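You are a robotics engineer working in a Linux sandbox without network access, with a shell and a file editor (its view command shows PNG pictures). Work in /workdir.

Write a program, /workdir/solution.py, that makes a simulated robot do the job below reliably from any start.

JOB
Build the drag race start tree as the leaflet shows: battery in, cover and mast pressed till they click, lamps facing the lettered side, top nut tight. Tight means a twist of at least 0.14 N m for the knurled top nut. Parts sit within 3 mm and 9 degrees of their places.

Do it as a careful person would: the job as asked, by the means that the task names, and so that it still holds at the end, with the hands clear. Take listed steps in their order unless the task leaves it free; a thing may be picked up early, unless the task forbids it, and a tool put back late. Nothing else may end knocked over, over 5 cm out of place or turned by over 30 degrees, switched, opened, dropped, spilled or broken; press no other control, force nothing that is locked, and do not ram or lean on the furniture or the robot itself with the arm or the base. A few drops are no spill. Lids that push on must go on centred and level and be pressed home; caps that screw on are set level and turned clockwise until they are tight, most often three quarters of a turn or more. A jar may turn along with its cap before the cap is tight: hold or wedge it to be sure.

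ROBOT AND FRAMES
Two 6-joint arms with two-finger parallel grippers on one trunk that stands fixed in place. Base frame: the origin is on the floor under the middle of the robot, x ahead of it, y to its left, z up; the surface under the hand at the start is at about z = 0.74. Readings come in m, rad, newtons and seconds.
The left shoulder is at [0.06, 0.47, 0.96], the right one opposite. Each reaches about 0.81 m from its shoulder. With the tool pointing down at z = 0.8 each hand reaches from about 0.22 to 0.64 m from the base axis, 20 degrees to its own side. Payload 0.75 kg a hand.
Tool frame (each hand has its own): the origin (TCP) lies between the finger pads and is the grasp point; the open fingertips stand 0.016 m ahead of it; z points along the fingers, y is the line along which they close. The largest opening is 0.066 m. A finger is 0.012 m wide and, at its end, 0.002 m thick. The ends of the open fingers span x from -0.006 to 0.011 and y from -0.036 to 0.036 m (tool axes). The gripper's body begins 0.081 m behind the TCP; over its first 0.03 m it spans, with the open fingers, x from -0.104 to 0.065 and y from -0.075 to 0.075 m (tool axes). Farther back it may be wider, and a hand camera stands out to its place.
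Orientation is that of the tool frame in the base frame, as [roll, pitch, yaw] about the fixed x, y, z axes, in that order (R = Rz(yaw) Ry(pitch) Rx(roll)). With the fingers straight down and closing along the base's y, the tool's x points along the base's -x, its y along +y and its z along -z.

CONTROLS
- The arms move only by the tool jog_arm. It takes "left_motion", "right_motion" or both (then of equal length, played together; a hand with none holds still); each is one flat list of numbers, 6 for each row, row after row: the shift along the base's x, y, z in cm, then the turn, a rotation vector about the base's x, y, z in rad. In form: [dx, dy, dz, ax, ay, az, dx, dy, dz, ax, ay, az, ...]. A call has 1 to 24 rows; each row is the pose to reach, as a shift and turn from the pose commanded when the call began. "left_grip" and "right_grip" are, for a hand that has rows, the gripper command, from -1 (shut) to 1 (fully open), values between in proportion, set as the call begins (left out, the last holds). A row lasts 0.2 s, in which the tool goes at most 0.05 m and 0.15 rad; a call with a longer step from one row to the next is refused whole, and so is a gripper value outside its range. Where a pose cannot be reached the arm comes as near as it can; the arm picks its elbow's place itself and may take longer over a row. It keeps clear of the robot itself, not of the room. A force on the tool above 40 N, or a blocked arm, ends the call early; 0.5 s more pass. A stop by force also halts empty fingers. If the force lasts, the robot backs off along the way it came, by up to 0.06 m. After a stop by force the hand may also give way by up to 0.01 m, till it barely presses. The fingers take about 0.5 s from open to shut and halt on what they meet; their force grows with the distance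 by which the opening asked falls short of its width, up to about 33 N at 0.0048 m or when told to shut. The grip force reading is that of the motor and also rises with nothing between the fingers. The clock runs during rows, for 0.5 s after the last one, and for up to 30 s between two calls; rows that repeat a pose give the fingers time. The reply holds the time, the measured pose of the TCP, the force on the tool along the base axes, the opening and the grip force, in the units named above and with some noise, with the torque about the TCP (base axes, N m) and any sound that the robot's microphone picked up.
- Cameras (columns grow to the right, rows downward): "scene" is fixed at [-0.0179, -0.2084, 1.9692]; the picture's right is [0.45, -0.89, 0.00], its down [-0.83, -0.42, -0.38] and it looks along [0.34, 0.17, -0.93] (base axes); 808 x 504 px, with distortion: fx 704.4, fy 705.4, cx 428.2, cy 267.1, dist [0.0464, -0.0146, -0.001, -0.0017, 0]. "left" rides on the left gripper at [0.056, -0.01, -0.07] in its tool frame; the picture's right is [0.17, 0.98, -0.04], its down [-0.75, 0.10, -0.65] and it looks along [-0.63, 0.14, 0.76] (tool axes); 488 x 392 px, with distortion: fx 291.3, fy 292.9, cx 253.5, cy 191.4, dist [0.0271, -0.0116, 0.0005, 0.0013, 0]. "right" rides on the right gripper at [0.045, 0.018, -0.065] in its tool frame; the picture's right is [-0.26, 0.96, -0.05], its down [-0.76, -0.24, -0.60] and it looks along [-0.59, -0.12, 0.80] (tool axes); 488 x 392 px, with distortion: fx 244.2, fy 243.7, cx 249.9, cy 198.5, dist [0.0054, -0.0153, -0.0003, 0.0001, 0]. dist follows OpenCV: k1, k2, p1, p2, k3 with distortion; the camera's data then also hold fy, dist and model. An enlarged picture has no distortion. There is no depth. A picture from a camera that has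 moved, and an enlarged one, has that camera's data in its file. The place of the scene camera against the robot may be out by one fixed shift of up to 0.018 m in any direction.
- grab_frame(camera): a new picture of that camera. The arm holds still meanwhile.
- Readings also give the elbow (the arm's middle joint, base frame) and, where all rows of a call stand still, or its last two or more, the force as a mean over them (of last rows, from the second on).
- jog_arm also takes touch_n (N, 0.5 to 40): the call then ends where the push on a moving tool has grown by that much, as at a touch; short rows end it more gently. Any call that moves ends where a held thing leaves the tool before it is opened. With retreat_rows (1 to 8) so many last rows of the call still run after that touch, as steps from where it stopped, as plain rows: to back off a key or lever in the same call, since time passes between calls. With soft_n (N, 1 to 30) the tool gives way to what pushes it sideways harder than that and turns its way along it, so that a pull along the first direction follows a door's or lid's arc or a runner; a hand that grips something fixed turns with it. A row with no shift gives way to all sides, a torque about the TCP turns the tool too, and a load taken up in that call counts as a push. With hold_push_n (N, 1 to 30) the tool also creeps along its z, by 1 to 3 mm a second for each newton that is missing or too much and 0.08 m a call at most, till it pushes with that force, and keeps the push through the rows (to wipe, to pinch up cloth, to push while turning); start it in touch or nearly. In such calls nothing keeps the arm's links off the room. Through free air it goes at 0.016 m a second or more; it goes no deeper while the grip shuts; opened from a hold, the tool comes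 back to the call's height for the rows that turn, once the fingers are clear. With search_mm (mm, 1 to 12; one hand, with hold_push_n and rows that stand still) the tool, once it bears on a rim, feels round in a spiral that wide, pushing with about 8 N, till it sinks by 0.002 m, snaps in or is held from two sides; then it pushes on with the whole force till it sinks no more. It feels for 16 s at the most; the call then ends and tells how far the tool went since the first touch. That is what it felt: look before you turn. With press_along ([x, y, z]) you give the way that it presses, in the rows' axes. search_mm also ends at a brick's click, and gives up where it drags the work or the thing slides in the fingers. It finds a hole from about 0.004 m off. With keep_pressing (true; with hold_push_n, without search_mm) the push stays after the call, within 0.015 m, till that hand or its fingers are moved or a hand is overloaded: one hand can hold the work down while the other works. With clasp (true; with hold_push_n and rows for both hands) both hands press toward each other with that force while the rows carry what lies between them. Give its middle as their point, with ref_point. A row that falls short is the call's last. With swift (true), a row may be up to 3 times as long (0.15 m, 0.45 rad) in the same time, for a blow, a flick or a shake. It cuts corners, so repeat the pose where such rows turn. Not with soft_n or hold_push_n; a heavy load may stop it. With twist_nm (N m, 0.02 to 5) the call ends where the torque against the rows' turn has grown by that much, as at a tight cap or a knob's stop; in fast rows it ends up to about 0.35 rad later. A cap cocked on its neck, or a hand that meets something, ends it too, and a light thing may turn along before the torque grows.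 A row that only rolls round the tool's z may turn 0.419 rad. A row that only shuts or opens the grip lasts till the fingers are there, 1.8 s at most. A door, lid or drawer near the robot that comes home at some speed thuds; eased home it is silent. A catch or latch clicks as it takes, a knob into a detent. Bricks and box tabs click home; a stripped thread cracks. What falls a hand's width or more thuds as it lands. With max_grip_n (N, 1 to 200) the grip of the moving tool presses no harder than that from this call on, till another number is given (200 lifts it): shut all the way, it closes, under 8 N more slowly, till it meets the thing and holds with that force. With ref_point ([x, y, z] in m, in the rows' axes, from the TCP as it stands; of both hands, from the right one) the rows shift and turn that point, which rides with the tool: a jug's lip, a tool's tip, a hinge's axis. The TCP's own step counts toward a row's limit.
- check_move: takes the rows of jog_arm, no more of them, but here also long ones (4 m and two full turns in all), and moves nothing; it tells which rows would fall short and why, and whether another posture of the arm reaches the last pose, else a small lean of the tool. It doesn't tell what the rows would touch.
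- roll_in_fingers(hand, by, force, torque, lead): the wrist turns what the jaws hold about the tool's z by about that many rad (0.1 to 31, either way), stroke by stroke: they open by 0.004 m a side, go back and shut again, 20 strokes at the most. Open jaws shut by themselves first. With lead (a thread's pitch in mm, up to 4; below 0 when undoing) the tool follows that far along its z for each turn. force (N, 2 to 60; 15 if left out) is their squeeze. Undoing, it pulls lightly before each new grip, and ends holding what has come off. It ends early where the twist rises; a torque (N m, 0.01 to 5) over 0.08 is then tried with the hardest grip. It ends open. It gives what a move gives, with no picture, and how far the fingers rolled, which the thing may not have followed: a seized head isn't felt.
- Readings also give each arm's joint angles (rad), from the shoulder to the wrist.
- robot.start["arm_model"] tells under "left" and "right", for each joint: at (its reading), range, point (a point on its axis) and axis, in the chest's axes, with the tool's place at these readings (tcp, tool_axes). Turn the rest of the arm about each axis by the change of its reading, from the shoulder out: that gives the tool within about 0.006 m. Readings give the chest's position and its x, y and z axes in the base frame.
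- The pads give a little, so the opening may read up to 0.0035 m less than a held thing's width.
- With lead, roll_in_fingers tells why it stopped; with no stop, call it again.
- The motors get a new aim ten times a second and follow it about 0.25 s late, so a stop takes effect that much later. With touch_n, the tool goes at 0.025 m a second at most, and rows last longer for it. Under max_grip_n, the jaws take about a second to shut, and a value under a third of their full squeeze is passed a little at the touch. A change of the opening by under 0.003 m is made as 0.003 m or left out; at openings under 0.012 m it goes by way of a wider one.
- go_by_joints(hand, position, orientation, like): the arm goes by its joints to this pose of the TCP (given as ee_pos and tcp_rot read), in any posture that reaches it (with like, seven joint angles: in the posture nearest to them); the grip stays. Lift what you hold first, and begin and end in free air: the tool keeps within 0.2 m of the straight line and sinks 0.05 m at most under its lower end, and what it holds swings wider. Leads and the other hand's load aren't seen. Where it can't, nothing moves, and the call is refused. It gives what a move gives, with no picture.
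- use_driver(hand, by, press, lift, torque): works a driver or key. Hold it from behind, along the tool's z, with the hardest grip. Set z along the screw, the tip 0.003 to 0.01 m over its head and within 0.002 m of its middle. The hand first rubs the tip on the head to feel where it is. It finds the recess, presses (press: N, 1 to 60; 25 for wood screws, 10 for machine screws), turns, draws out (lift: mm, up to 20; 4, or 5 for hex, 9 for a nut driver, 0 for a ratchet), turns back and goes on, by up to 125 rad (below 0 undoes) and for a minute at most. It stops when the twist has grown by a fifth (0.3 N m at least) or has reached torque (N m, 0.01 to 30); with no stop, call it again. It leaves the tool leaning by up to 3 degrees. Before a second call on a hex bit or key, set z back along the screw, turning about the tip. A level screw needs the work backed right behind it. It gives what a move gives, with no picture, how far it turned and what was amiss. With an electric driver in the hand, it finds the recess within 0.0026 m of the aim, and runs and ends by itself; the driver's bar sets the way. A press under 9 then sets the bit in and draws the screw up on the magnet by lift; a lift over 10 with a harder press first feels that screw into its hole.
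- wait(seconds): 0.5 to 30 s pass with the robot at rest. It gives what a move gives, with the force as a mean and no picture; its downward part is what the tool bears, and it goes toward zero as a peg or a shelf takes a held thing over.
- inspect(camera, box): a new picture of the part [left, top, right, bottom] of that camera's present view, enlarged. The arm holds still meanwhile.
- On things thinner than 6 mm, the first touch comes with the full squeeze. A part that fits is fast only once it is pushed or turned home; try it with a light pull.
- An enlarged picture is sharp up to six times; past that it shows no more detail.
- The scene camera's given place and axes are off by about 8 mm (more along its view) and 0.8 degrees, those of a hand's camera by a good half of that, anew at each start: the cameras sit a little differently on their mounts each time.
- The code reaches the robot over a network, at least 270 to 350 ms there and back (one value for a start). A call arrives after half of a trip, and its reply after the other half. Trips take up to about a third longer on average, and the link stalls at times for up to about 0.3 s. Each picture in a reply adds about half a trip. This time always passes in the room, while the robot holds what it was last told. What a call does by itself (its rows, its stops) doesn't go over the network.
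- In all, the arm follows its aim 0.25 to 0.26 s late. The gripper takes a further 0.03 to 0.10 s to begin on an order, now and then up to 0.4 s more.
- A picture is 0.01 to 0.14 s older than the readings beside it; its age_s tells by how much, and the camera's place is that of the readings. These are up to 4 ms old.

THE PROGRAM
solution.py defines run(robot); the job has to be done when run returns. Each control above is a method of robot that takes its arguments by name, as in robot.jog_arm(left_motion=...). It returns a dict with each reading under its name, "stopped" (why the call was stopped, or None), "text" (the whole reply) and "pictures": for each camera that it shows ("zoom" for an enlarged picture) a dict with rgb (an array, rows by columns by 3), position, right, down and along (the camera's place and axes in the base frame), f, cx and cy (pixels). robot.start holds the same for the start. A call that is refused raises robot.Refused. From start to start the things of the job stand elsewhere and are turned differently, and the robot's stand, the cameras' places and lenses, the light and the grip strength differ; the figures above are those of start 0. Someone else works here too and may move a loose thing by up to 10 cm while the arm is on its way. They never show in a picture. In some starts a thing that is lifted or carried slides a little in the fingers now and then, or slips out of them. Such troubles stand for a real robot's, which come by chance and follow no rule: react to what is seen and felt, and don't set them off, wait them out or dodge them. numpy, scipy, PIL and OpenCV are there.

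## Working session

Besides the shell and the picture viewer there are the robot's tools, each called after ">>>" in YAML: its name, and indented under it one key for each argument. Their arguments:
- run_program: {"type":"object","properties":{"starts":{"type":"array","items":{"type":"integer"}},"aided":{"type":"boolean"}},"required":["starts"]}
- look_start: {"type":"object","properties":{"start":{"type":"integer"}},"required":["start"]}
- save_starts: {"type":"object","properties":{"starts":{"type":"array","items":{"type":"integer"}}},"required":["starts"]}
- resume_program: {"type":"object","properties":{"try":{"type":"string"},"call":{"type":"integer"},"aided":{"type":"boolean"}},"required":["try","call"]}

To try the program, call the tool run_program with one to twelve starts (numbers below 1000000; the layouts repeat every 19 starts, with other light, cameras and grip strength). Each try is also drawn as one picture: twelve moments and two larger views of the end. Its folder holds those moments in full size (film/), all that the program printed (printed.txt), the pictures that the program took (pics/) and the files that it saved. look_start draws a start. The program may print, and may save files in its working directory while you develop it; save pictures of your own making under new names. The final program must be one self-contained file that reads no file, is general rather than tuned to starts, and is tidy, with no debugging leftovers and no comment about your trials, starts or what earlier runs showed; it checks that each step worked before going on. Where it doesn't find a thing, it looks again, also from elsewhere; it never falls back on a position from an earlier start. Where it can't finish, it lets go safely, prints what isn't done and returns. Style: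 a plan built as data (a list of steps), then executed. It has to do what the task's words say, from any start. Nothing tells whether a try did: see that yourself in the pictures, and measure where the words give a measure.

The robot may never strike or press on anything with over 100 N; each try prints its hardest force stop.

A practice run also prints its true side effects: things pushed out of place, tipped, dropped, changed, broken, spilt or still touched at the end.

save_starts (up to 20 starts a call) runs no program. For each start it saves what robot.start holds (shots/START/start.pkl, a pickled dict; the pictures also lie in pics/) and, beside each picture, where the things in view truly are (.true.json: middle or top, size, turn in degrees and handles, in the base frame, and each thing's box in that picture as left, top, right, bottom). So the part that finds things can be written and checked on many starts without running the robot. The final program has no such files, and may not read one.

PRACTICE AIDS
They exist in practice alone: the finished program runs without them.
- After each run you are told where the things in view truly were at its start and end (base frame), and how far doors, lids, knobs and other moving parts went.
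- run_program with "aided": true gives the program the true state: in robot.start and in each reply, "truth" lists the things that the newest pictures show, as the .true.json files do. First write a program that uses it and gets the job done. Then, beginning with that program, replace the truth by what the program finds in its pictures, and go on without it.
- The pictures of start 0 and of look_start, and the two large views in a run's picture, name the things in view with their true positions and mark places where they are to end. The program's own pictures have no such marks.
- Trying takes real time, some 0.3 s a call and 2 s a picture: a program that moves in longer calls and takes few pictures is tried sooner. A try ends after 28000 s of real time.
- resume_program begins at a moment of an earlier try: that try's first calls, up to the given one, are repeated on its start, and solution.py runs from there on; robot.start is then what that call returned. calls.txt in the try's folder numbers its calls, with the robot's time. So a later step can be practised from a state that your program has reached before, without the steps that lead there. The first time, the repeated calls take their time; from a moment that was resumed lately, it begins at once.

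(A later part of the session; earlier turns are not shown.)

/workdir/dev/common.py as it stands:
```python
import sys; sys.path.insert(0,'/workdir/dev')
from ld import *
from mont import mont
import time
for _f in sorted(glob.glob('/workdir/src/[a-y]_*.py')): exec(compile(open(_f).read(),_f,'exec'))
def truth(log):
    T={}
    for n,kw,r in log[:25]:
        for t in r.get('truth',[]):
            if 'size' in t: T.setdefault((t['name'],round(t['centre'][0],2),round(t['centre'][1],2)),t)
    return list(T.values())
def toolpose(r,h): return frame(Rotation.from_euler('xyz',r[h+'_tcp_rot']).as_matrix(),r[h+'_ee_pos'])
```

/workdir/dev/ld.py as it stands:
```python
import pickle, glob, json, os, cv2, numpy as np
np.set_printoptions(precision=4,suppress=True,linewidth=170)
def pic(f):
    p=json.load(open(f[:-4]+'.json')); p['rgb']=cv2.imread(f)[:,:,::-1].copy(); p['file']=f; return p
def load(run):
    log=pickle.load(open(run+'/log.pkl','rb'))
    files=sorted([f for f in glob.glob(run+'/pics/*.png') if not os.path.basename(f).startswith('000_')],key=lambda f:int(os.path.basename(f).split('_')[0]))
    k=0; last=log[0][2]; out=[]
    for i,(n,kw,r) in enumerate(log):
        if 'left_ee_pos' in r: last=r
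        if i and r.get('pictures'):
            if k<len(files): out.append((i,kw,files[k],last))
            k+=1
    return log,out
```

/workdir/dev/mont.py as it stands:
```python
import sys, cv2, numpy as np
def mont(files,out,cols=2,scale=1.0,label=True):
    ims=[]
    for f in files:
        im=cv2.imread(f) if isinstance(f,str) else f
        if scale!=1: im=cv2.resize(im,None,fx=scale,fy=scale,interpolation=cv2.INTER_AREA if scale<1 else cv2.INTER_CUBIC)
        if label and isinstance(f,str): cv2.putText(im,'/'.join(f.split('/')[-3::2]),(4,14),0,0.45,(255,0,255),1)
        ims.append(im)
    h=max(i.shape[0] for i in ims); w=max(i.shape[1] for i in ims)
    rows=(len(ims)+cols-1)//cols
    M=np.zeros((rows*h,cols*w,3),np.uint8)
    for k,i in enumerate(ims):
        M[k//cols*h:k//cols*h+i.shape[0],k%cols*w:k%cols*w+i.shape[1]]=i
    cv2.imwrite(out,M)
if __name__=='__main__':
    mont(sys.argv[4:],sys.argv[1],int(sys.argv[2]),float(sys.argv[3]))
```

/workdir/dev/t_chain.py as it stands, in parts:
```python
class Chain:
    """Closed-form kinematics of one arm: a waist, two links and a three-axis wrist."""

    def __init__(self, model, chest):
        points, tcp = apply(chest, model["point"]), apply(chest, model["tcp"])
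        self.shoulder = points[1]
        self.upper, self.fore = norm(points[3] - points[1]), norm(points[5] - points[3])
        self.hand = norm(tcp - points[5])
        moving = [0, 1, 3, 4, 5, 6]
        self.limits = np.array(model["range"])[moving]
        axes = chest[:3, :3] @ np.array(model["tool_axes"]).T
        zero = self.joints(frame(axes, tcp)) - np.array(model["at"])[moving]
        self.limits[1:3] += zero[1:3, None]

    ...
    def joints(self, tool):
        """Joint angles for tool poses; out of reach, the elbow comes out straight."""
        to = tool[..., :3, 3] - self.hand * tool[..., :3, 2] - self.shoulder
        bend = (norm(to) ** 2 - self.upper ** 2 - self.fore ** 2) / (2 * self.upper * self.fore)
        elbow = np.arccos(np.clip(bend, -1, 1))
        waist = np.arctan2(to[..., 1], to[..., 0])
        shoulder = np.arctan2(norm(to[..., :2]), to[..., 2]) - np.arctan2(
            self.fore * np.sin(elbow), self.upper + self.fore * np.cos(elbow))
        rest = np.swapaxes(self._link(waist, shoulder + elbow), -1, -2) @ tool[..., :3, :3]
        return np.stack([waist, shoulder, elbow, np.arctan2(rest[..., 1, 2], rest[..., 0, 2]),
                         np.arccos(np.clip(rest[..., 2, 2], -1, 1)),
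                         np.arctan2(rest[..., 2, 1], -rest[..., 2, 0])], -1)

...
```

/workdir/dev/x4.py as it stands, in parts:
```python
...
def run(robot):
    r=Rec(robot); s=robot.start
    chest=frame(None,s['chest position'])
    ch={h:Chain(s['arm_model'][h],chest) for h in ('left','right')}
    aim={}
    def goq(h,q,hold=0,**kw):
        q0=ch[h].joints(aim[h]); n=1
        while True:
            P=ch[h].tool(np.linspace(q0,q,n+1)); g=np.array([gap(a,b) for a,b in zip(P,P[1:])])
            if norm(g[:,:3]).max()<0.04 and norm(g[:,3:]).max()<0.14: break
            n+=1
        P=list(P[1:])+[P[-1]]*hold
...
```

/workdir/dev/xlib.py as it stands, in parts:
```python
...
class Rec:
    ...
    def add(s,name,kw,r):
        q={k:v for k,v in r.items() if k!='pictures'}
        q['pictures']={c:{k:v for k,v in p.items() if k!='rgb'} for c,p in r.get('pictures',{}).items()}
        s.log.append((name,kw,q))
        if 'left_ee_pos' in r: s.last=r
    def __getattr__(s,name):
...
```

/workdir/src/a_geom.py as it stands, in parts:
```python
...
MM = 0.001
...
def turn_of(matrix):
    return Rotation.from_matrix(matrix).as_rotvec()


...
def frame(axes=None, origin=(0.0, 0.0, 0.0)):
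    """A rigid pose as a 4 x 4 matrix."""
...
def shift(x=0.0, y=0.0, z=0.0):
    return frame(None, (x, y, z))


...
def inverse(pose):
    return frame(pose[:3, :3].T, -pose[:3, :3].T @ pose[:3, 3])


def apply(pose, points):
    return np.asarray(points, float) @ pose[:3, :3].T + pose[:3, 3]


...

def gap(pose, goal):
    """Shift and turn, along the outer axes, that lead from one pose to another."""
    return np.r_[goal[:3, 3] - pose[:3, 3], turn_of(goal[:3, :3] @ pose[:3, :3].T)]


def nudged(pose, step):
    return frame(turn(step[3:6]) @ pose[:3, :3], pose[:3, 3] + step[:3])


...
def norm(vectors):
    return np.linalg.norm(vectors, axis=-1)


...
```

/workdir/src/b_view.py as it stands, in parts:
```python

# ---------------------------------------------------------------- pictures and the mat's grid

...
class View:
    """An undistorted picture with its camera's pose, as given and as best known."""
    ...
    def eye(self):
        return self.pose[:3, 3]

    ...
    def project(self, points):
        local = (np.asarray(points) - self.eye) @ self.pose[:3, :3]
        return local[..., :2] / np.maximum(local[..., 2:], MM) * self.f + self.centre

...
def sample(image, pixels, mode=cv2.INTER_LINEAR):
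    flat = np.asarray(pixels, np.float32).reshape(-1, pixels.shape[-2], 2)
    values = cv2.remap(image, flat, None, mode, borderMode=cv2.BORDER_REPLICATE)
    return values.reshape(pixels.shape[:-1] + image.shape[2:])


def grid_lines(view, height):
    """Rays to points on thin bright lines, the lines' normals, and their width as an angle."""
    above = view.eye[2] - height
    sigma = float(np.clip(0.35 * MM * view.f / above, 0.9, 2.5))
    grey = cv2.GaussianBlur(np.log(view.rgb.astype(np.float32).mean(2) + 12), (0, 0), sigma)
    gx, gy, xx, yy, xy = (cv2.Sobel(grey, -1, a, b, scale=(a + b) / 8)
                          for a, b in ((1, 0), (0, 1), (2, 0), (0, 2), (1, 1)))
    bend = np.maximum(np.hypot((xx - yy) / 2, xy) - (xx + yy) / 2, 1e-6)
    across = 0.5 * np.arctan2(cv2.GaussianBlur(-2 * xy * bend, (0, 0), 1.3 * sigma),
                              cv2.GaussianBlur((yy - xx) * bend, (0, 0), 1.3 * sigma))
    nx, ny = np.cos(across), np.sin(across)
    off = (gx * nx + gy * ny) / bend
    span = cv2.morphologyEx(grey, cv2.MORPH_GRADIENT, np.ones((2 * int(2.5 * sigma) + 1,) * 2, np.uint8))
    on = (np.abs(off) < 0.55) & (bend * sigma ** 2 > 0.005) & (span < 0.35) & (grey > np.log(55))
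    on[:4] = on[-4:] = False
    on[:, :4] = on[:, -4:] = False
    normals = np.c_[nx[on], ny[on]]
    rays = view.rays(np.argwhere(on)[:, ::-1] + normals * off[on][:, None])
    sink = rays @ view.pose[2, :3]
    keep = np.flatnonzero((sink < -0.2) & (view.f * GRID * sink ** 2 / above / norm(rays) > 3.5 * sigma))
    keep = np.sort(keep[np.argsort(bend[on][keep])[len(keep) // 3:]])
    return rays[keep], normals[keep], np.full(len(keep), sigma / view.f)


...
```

```bash
cd /workdir && cat > src/e_arm.py <<'E'

# ---------------------------------------------------------------- the arms

HALF_PLAY = np.array([3.2, 10.5, 6.5, 2.5, 2.5, 4.0]) * 1e-3     # each joint's friction band, rad
TIP = np.array([3.4, 0.0, 15.5]) * MM                            # middle between the fingertips, tool frame
FULL_WIDTH = 66 * MM
CAMERA_SLACK = (6 * MM,) * 3 + (0.008,) * 3 + (FIXED,)


class Trouble(Exception):
    """A step did not work out as planned."""


class Chain:
    """Closed-form kinematics of one arm: a waist, two links and a three-axis wrist."""

    def __init__(self, model, chest):
        points, tcp = apply(chest, model["point"]), apply(chest, model["tcp"])
        self.shoulder = points[1]
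        self.upper, self.fore = norm(points[3] - points[1]), norm(points[5] - points[3])
        self.hand = norm(tcp - points[5])
        moving = [0, 1, 3, 4, 5, 6]
        self.limits = np.array(model["range"])[moving]
        axes = chest[:3, :3] @ np.array(model["tool_axes"]).T
        zero = self.joints(frame(axes, tcp)) - np.array(model["at"])[moving]
        self.limits[1:3] += zero[1:3, None]

    @staticmethod
    def _swing(about_z, about_y):
        cz, sz, cy, sy = np.cos(about_z), np.sin(about_z), np.cos(about_y), np.sin(about_y)
        return np.stack([cz * cy, -sz, cz * sy, sz * cy, cz, sz * sy, -sy, 0 * sy, cy], -1).reshape(cz.shape + (3, 3))

    def links(self, q):
        """Elbow, wrist and tool pose for one set of joint angles or for an array of sets."""
        fore = self._swing(q[..., 0], q[..., 1] + q[..., 2])
        elbow = self.shoulder + self.upper * self._swing(q[..., 0], q[..., 1])[..., 2]
        wrist = elbow + self.fore * fore[..., 2]
        tool = np.zeros(q.shape[:-1] + (4, 4)) + np.eye(4)
        tool[..., :3, :3] = fore @ self._swing(q[..., 3], q[..., 4]) @ self._swing(q[..., 5], 0 * q[..., 5])
        tool[..., :3, 3] = wrist + self.hand * tool[..., :3, 2]
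        return elbow, wrist, tool

    def tool(self, q):
        return self.links(q)[2]

    def joints(self, tool):
        """Joint angles for tool poses; out of reach, the elbow comes out straight."""
        to = tool[..., :3, 3] - self.hand * tool[..., :3, 2] - self.shoulder
        bend = (norm(to) ** 2 - self.upper ** 2 - self.fore ** 2) / (2 * self.upper * self.fore)
        elbow = np.arccos(np.clip(bend, -1, 1))
        waist = np.arctan2(to[..., 1], to[..., 0])
        shoulder = np.arctan2(norm(to[..., :2]), to[..., 2]) - np.arctan2(
            self.fore * np.sin(elbow), self.upper + self.fore * np.cos(elbow))
        rest = np.swapaxes(self._swing(waist, shoulder + elbow), -1, -2) @ tool[..., :3, :3]
        return np.stack([waist, shoulder, elbow, np.arctan2(rest[..., 1, 2], rest[..., 0, 2]),
                         np.arccos(np.clip(rest[..., 2, 2], -1, 1)),
                         np.arctan2(rest[..., 2, 1], -rest[..., 2, 0])], -1)

    @staticmethod
    def burden(q):
        """How much of its greatest load by gravity each joint bears."""
        level, plumb = np.sin(q[..., 1] + q[..., 2]), np.cos(q[..., 1] + q[..., 2])
        roll, pitch = q[..., 3], q[..., 4]
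        elbow = level + 0.25 * (level * np.cos(pitch) + plumb * np.cos(roll) * np.sin(pitch))
        return np.stack([0 * roll, 0.6 * np.sin(q[..., 1]) + 0.4 * elbow, elbow, -level * np.sin(roll) * np.sin(pitch),
                         plumb * np.sin(pitch) + level * np.cos(roll) * np.cos(pitch), 0 * roll], -1)


class Calibration:
    """Where the tool truly is over the mat for given joint readings, learned from the hand's pictures."""

    SPREAD = np.r_[[0.015] * 3, 0.008, 0.008, 0.04,      # the robot's stand
                   [0.001] * 3, 0.008, 0.008, 0.04,      # the tool on the wrist
                   FIXED, [0.03] * 4, FIXED,             # the joints' zeros
                   FIXED, [0.02] * 4, FIXED]             # the joints' give under gravity
    NOISE = np.r_[[0.7 * MM] * 3, [0.003] * 3]

    def __init__(self, chain, stand):
        self.chain, self.stand = chain, stand
        self.values = np.zeros(len(self.SPREAD))
        self.doubt = np.diag(self.SPREAD ** 2)
        self.touch_up = np.eye(4)
        self.samples = []

    def _ends(self, values):
        pivot = shift(*self.chain.shoulder)
        return nudged(self.stand @ pivot, values[:6]) @ inverse(pivot), nudged(self.touch_up, values[6:12])

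    def links(self, q, values=None):
        values = self.values if values is None else values
        stand, mount = self._ends(values)
        elbow, wrist, tool = self.chain.links(q + values[12:18] + values[18:] * self.chain.burden(q))
        return apply(stand, elbow), apply(stand, wrist), stand @ tool @ mount

    def tool(self, q, values=None):
        return self.links(q, values)[2]

    def joints(self, tool):
        stand, mount = self._ends(self.values)
        true = self.chain.joints(inverse(stand) @ tool @ inverse(mount))
        q = true
        for _ in range(3):
            q = true - self.values[12:18] - self.values[18:] * self.chain.burden(q)
        return q

    def _slopes(self, q):
        here = self.tool(q)
        return np.stack([gap(here, self.tool(q, self.values + step)) for step in 1e-5 * np.eye(len(self.values))], -1) / 1e-5

    def uncertainty(self, q):
        slopes = self._slopes(q)[:2]
        return float(np.sqrt(np.trace(slopes @ self.doubt @ slopes.T)))

    def learn(self, q, tool):
        self.samples = [sample for sample in self.samples if norm(sample[0] - q) > 0.05] + [(q, tool)]
        angles, tools = map(np.array, zip(*self.samples))
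        self.touch_up = np.eye(4)
        for leeway in (1e3, 4.0, 4.0):
            miss = gap(self.tool(angles), tools) / self.NOISE
            trust = 1 / np.sqrt(1 + (norm(miss)[:, None] / leeway) ** 2)
            slopes = (self._slopes(angles) * (trust / self.NOISE)[..., None]).reshape(-1, len(self.values))
            self.doubt = np.linalg.inv(slopes.T @ slopes + np.diag(self.SPREAD ** -2))
            self.values += self.doubt @ (slopes.T @ (trust * miss).ravel() - self.values / self.SPREAD ** 2)
        self.touch_up = inverse(self.tool(q)) @ tool


class Link:
    """The line to the robot: keeps the newest readings and what the microphone has heard."""

    def __init__(self, robot):
        self.robot, self.start, self.readings = robot, robot.start, robot.start
        self.clicks = 0

    def call(self, control, **arguments):
        try:
            reply = getattr(self.robot, control)(**arguments)
        except self.robot.Refused as refusal:
            raise Trouble(f"{control} was refused: {refusal}") from refusal
        if "left_ee_pos" in reply:
            self.readings = reply
        self.clicks += "click" in reply["text"].lower()
        return reply

    def picture(self, camera, pose, points=None):
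        """The camera's whole view, or an enlargement of the part that shows the points."""
        whole = View(self.start["pictures"][camera])
        whole.pose = pose
        low, high = np.zeros(2), whole.size
        if points is not None:
            pixels = np.clip(whole.project(points), 0, whole.size)
            size = whole.size * np.clip((np.ptp(pixels, axis=0) / whole.size).max() * 1.15, 1 / 6, 1)
            low = np.clip((pixels.min(0) + pixels.max(0) - size) / 2, 0, whole.size - size)
            high = low + size
        view = View(self.call("inspect", camera=camera, box=np.r_[low, high].astype(int).tolist())["pictures"]["zoom"])
        view.pose = pose
        return view


class Arm:
    """One arm: its readings, its hand camera, and moves that allow for the joints' sag and friction."""

    SAG = np.array([0.0, 0.026, 0.010, 0.004, 0.008, 0.0])

    def __init__(self, link, name):
        self.link, self.name = link, name
        self.chain = Chain(link.start["arm_model"][name], shift(*link.start["chest position"]))
        self.calibration = Calibration(self.chain, np.eye(4))
        self.mount = inverse(self.read_pose) @ View(link.start["pictures"][name]).given
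        self.mount_known = False
        self.side = np.zeros(6)        # where in its friction band each joint's command lies, -1 to 1
        self.bias = np.zeros(6)
        self.aim = self._commands(self.q, self.side)

    def reading(self, what):
        return np.asarray(self.link.readings[f"{self.name}_{what}"], float)

    @property
    def read_pose(self):
        return frame(Rotation.from_euler("xyz", self.reading("tcp_rot")).as_matrix(), self.reading("ee_pos"))

    @property
    def q(self):
        return self.chain.joints(self.read_pose)

    @property
    def pose(self):
        return self.calibration.tool(self.q)

    @property
    def width(self):
        return float(self.reading("width"))

    @property
    def lag(self):
        """How far the tool is held back from where it would rest in free air."""
        free = self.q + self.aim - self._commands(self.q, self.side)
        return gap(self.pose, self.calibration.tool(free))

    def picture(self, points=None):
        return self.link.picture(self.name, self.pose @ self.mount, points)

    def _commands(self, q, side):
        return q - self.SAG * self.chain.burden(q) + self.bias + side * HALF_PLAY

    def send(self, commands, width=None, **options):
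        """Play rows of joint commands."""
        if width is not None:
            options[f"{self.name}_grip"] = float(np.clip(2 * width / FULL_WIDTH - 1, -1, 1))
        for batch in np.array_split(commands, -(-len(commands) // 24)):
            rows = gap(self.chain.tool(self.aim), self.chain.tool(batch)) * (100, 100, 100, 1, 1, 1)
            reply = self.link.call("jog_arm", **{f"{self.name}_motion": rows.ravel().tolist()}, **options)
            self.aim = batch[-1]
            if reply["stopped"]:
                self.resume()
                break
        return reply

    def resume(self):
        """Take up the command anew after the robot has changed it by itself."""
        self.side, self.bias = np.zeros(6), np.zeros(6)
        self.aim = self._commands(self.q, self.side)

    def grip(self, width, rows=1):
        return self.send([self.aim] * rows, width)

    def follow(self, path, free=True, rest=2, **options):
        """Run through joint readings, a row each; after a move in free air, relearn the joints' lag."""
        start = last = self.q
        commands = []
        for q in path:
            self.side = np.clip(self.side + (q - last) / 0.0007, -1, 1)
            commands.append(self._commands(q, self.side))
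            last = q
        reply = self.send(commands + commands[-1:] * rest, **options)
        if free and not reply["stopped"]:
            lead = self.aim - self._commands(self.q, 0)
            moved = ((self.q - start) * self.side > 0.001) | (np.abs(last - start) > 0.02)
            self.side = np.where(moved & (np.abs(self.side) == 1), self.side, np.clip(lead / HALF_PLAY, -1, 1))
            self.bias = self.bias + lead - self.side * HALF_PLAY
        return reply

    def line(self, goal, step, start=None):
        """Joint readings along the straight way to a tool pose."""
        start = self.pose if start is None else start
        way = gap(start, goal)
        rows = int(max(norm(way[:3]) / step, norm(way[3:]) / min(8 * step, 0.1))) + 1
        return self.calibration.joints(np.array([nudged(start, way * (row + 1) / rows) for row in range(rows)]))

    def arc(self, start, end):
        """Joint readings along the way by the joints between two postures, easing in and out."""
        rows = 2
        while True:
            share = np.linspace(0, 1, rows + 1)
            path = start + np.outer(share - 0.04 * np.sin(2 * np.pi * share), end - start)
            steps = gap(self.chain.tool(path[:-1]), self.chain.tool(path[1:]))
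            if norm(steps[:, :3]).max() < 0.03 and norm(steps[:, 3:]).max() < 0.11:
                return path[1:]
            rows += 1 + rows // 8

    def glide(self, goal, step=8 * MM, **options):
        return self.follow(self.line(goal, step), **options)

    def trim(self, goal, point=TIP, within=0.3 * MM, tries=4):
        """Bring a point that rides with the tool over its goal, mostly by the joints with little friction."""
        care = 1 / np.array([0.1 * MM, 0.1 * MM, 0.6 * MM, 0.004, 0.004, 0.004])
        ease = np.diag(1 / np.array([8, 3, 3, 10, 10, 30]) ** 2 * 1e6)
        for _ in range(tries):
            here = self.pose @ shift(*point)
            miss = gap(here, goal @ shift(*point))
            if norm(miss[:2]) < within and abs(miss[2]) < 1.2 * MM and norm(miss[3:]) < 0.015:
                return
            slopes = gap(here, self.calibration.tool(self.q + 1e-5 * np.eye(6)) @ shift(*point)) * care / 1e-5
            self.follow([self.q + np.linalg.solve(slopes @ slopes.T + ease, slopes @ (care * miss))])
E
python3 - <<'E'
s=open('/workdir/src/a_geom.py').read()
a=s.index("def gap("); b=s.index("def nudged(")
s=s[:a]+'''def gap(pose, goal):
    """Shift and turn, along the outer axes, that lead from one pose to another; also for rows of poses."""
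    turns = turn_of(goal[..., :3, :3] @ np.swapaxes(pose[..., :3, :3], -1, -2))
    return np.concatenate([goal[..., :3, 3] - pose[..., :3, 3], turns], -1)


'''+s[b:]
open('/workdir/src/a_geom.py','w').write(s)
s=open('/workdir/src/b_view.py').read()
s=s.replace("def grid_lines(view, height):","def grid_lines(view):").replace("above = view.eye[2] - height","above = view.eye[2]")
open('/workdir/src/b_view.py','w').write(s)
E
python3 - <<'E'
exec(open('/workdir/dev/common.py').read())
log,ps=load('/workdir/runs/007_start10')
for n,kw,r in log[3:4]+log[40:41]: print(n,{k:v for k,v in kw.items() if 'motion' not in k},r['text'])
log,ps=load('/workdir/runs/006_start10'); print(log[8][2]['text'][:600]); print(log[0][2]['arm_model']['left']['range'])
E
```

```text
go_by_joints {'hand': 'right', 'position': [0.3, -0.45, 1.05], 'orientation': [3.141592653589793, 0, 3.141592653589793], 'like': [0.885, 0.169, 0.0, 1.326, -0.002, 1.669, 0.88]} time: 6.7
left_ee_pos: [0.1004, 0.6992, 1.0263]
left_tcp_rot: [-3.14, -0.016, -1.747]
left_ft_force: [2.0, 6.2, 2.6]
left_moment: [-0.13, 0.06, 0.1]
left_width: 0.066
left_grip_force: 0.0
left_joint angles: [-1.4, -0.4, 0.0, 2.082, 0.002, 1.477, -0.005]
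left_elbow: [0.0491, 0.409, 1.26]
right_ee_pos: [0.3007, -0.4482, 1.0466]
right_tcp_rot: [-3.14, -0.017, -3.14]
right_ft_force: [6.2, 2.2, 4.1]
right_moment: [0.02, 0.08, -0.15]
right_width: 0.066
right_grip_force: 0.0
right_joint angles: [0.091, -0.374, 0.0, 1.995, -0.002, 1.541, 0.087]
right_elbow: [0.0061, -0.475, 1.2609]
chest position: [-0.0001, 0.0, 0.9602]
chest axes: [[1.0, -0.0001, 0.0], [0.0001, 1.0, 0.0], [0.0, 0.0, 1.0]]
jog_arm {} time: 53.9
left_ee_pos: [0.1003, 0.6992, 1.0262]
left_tcp_rot: [-3.14, -0.018, -1.745]
left_ft_force: [1.3, 5.4, 3.6]
left_moment: [-0.12, 0.1, 0.08]
left_width: 0.066
left_grip_force: 0.1
left_joint angles: [-1.4, -0.4, 0.0, 2.082, 0.002, 1.477, -0.005]
left_elbow: [0.0491, 0.409, 1.26]
right_ee_pos: [0.4326, -0.3469, 0.9587]
right_tcp_rot: [-3.14, -0.04, -2.842]
right_ft_force: [-8.8, -3.9, -1.9]
right_moment: [0.06, -0.02, 0.09]
right_width: 0.066
right_grip_force: 0.0
right_joint angles: [0.319, 0.183, 0.0, 1.677, 0.0, 1.321, 0.017]
right_elbow: [0.167, -0.4339, 1.244]
right joints allow a turn about the tool's z of: [2.967, -2.967]
chest position: [-0.0001, 0.0, 0.9602]
chest axes: [[1.0, 0.0, 0.0], [0.0, 1.0, 0.0], [0.0, 0.0, 1.0]]
4.19 times; it has an f, cx and cy of its own
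[[-3.05433, 3.05433], [-1.81514, 1.22173], [0.0, 0.0], [0.03491, 3.10669], [-3.05433, 3.05433], [-1.8326, 2.19911], [-3.05433, 3.05433]]
```

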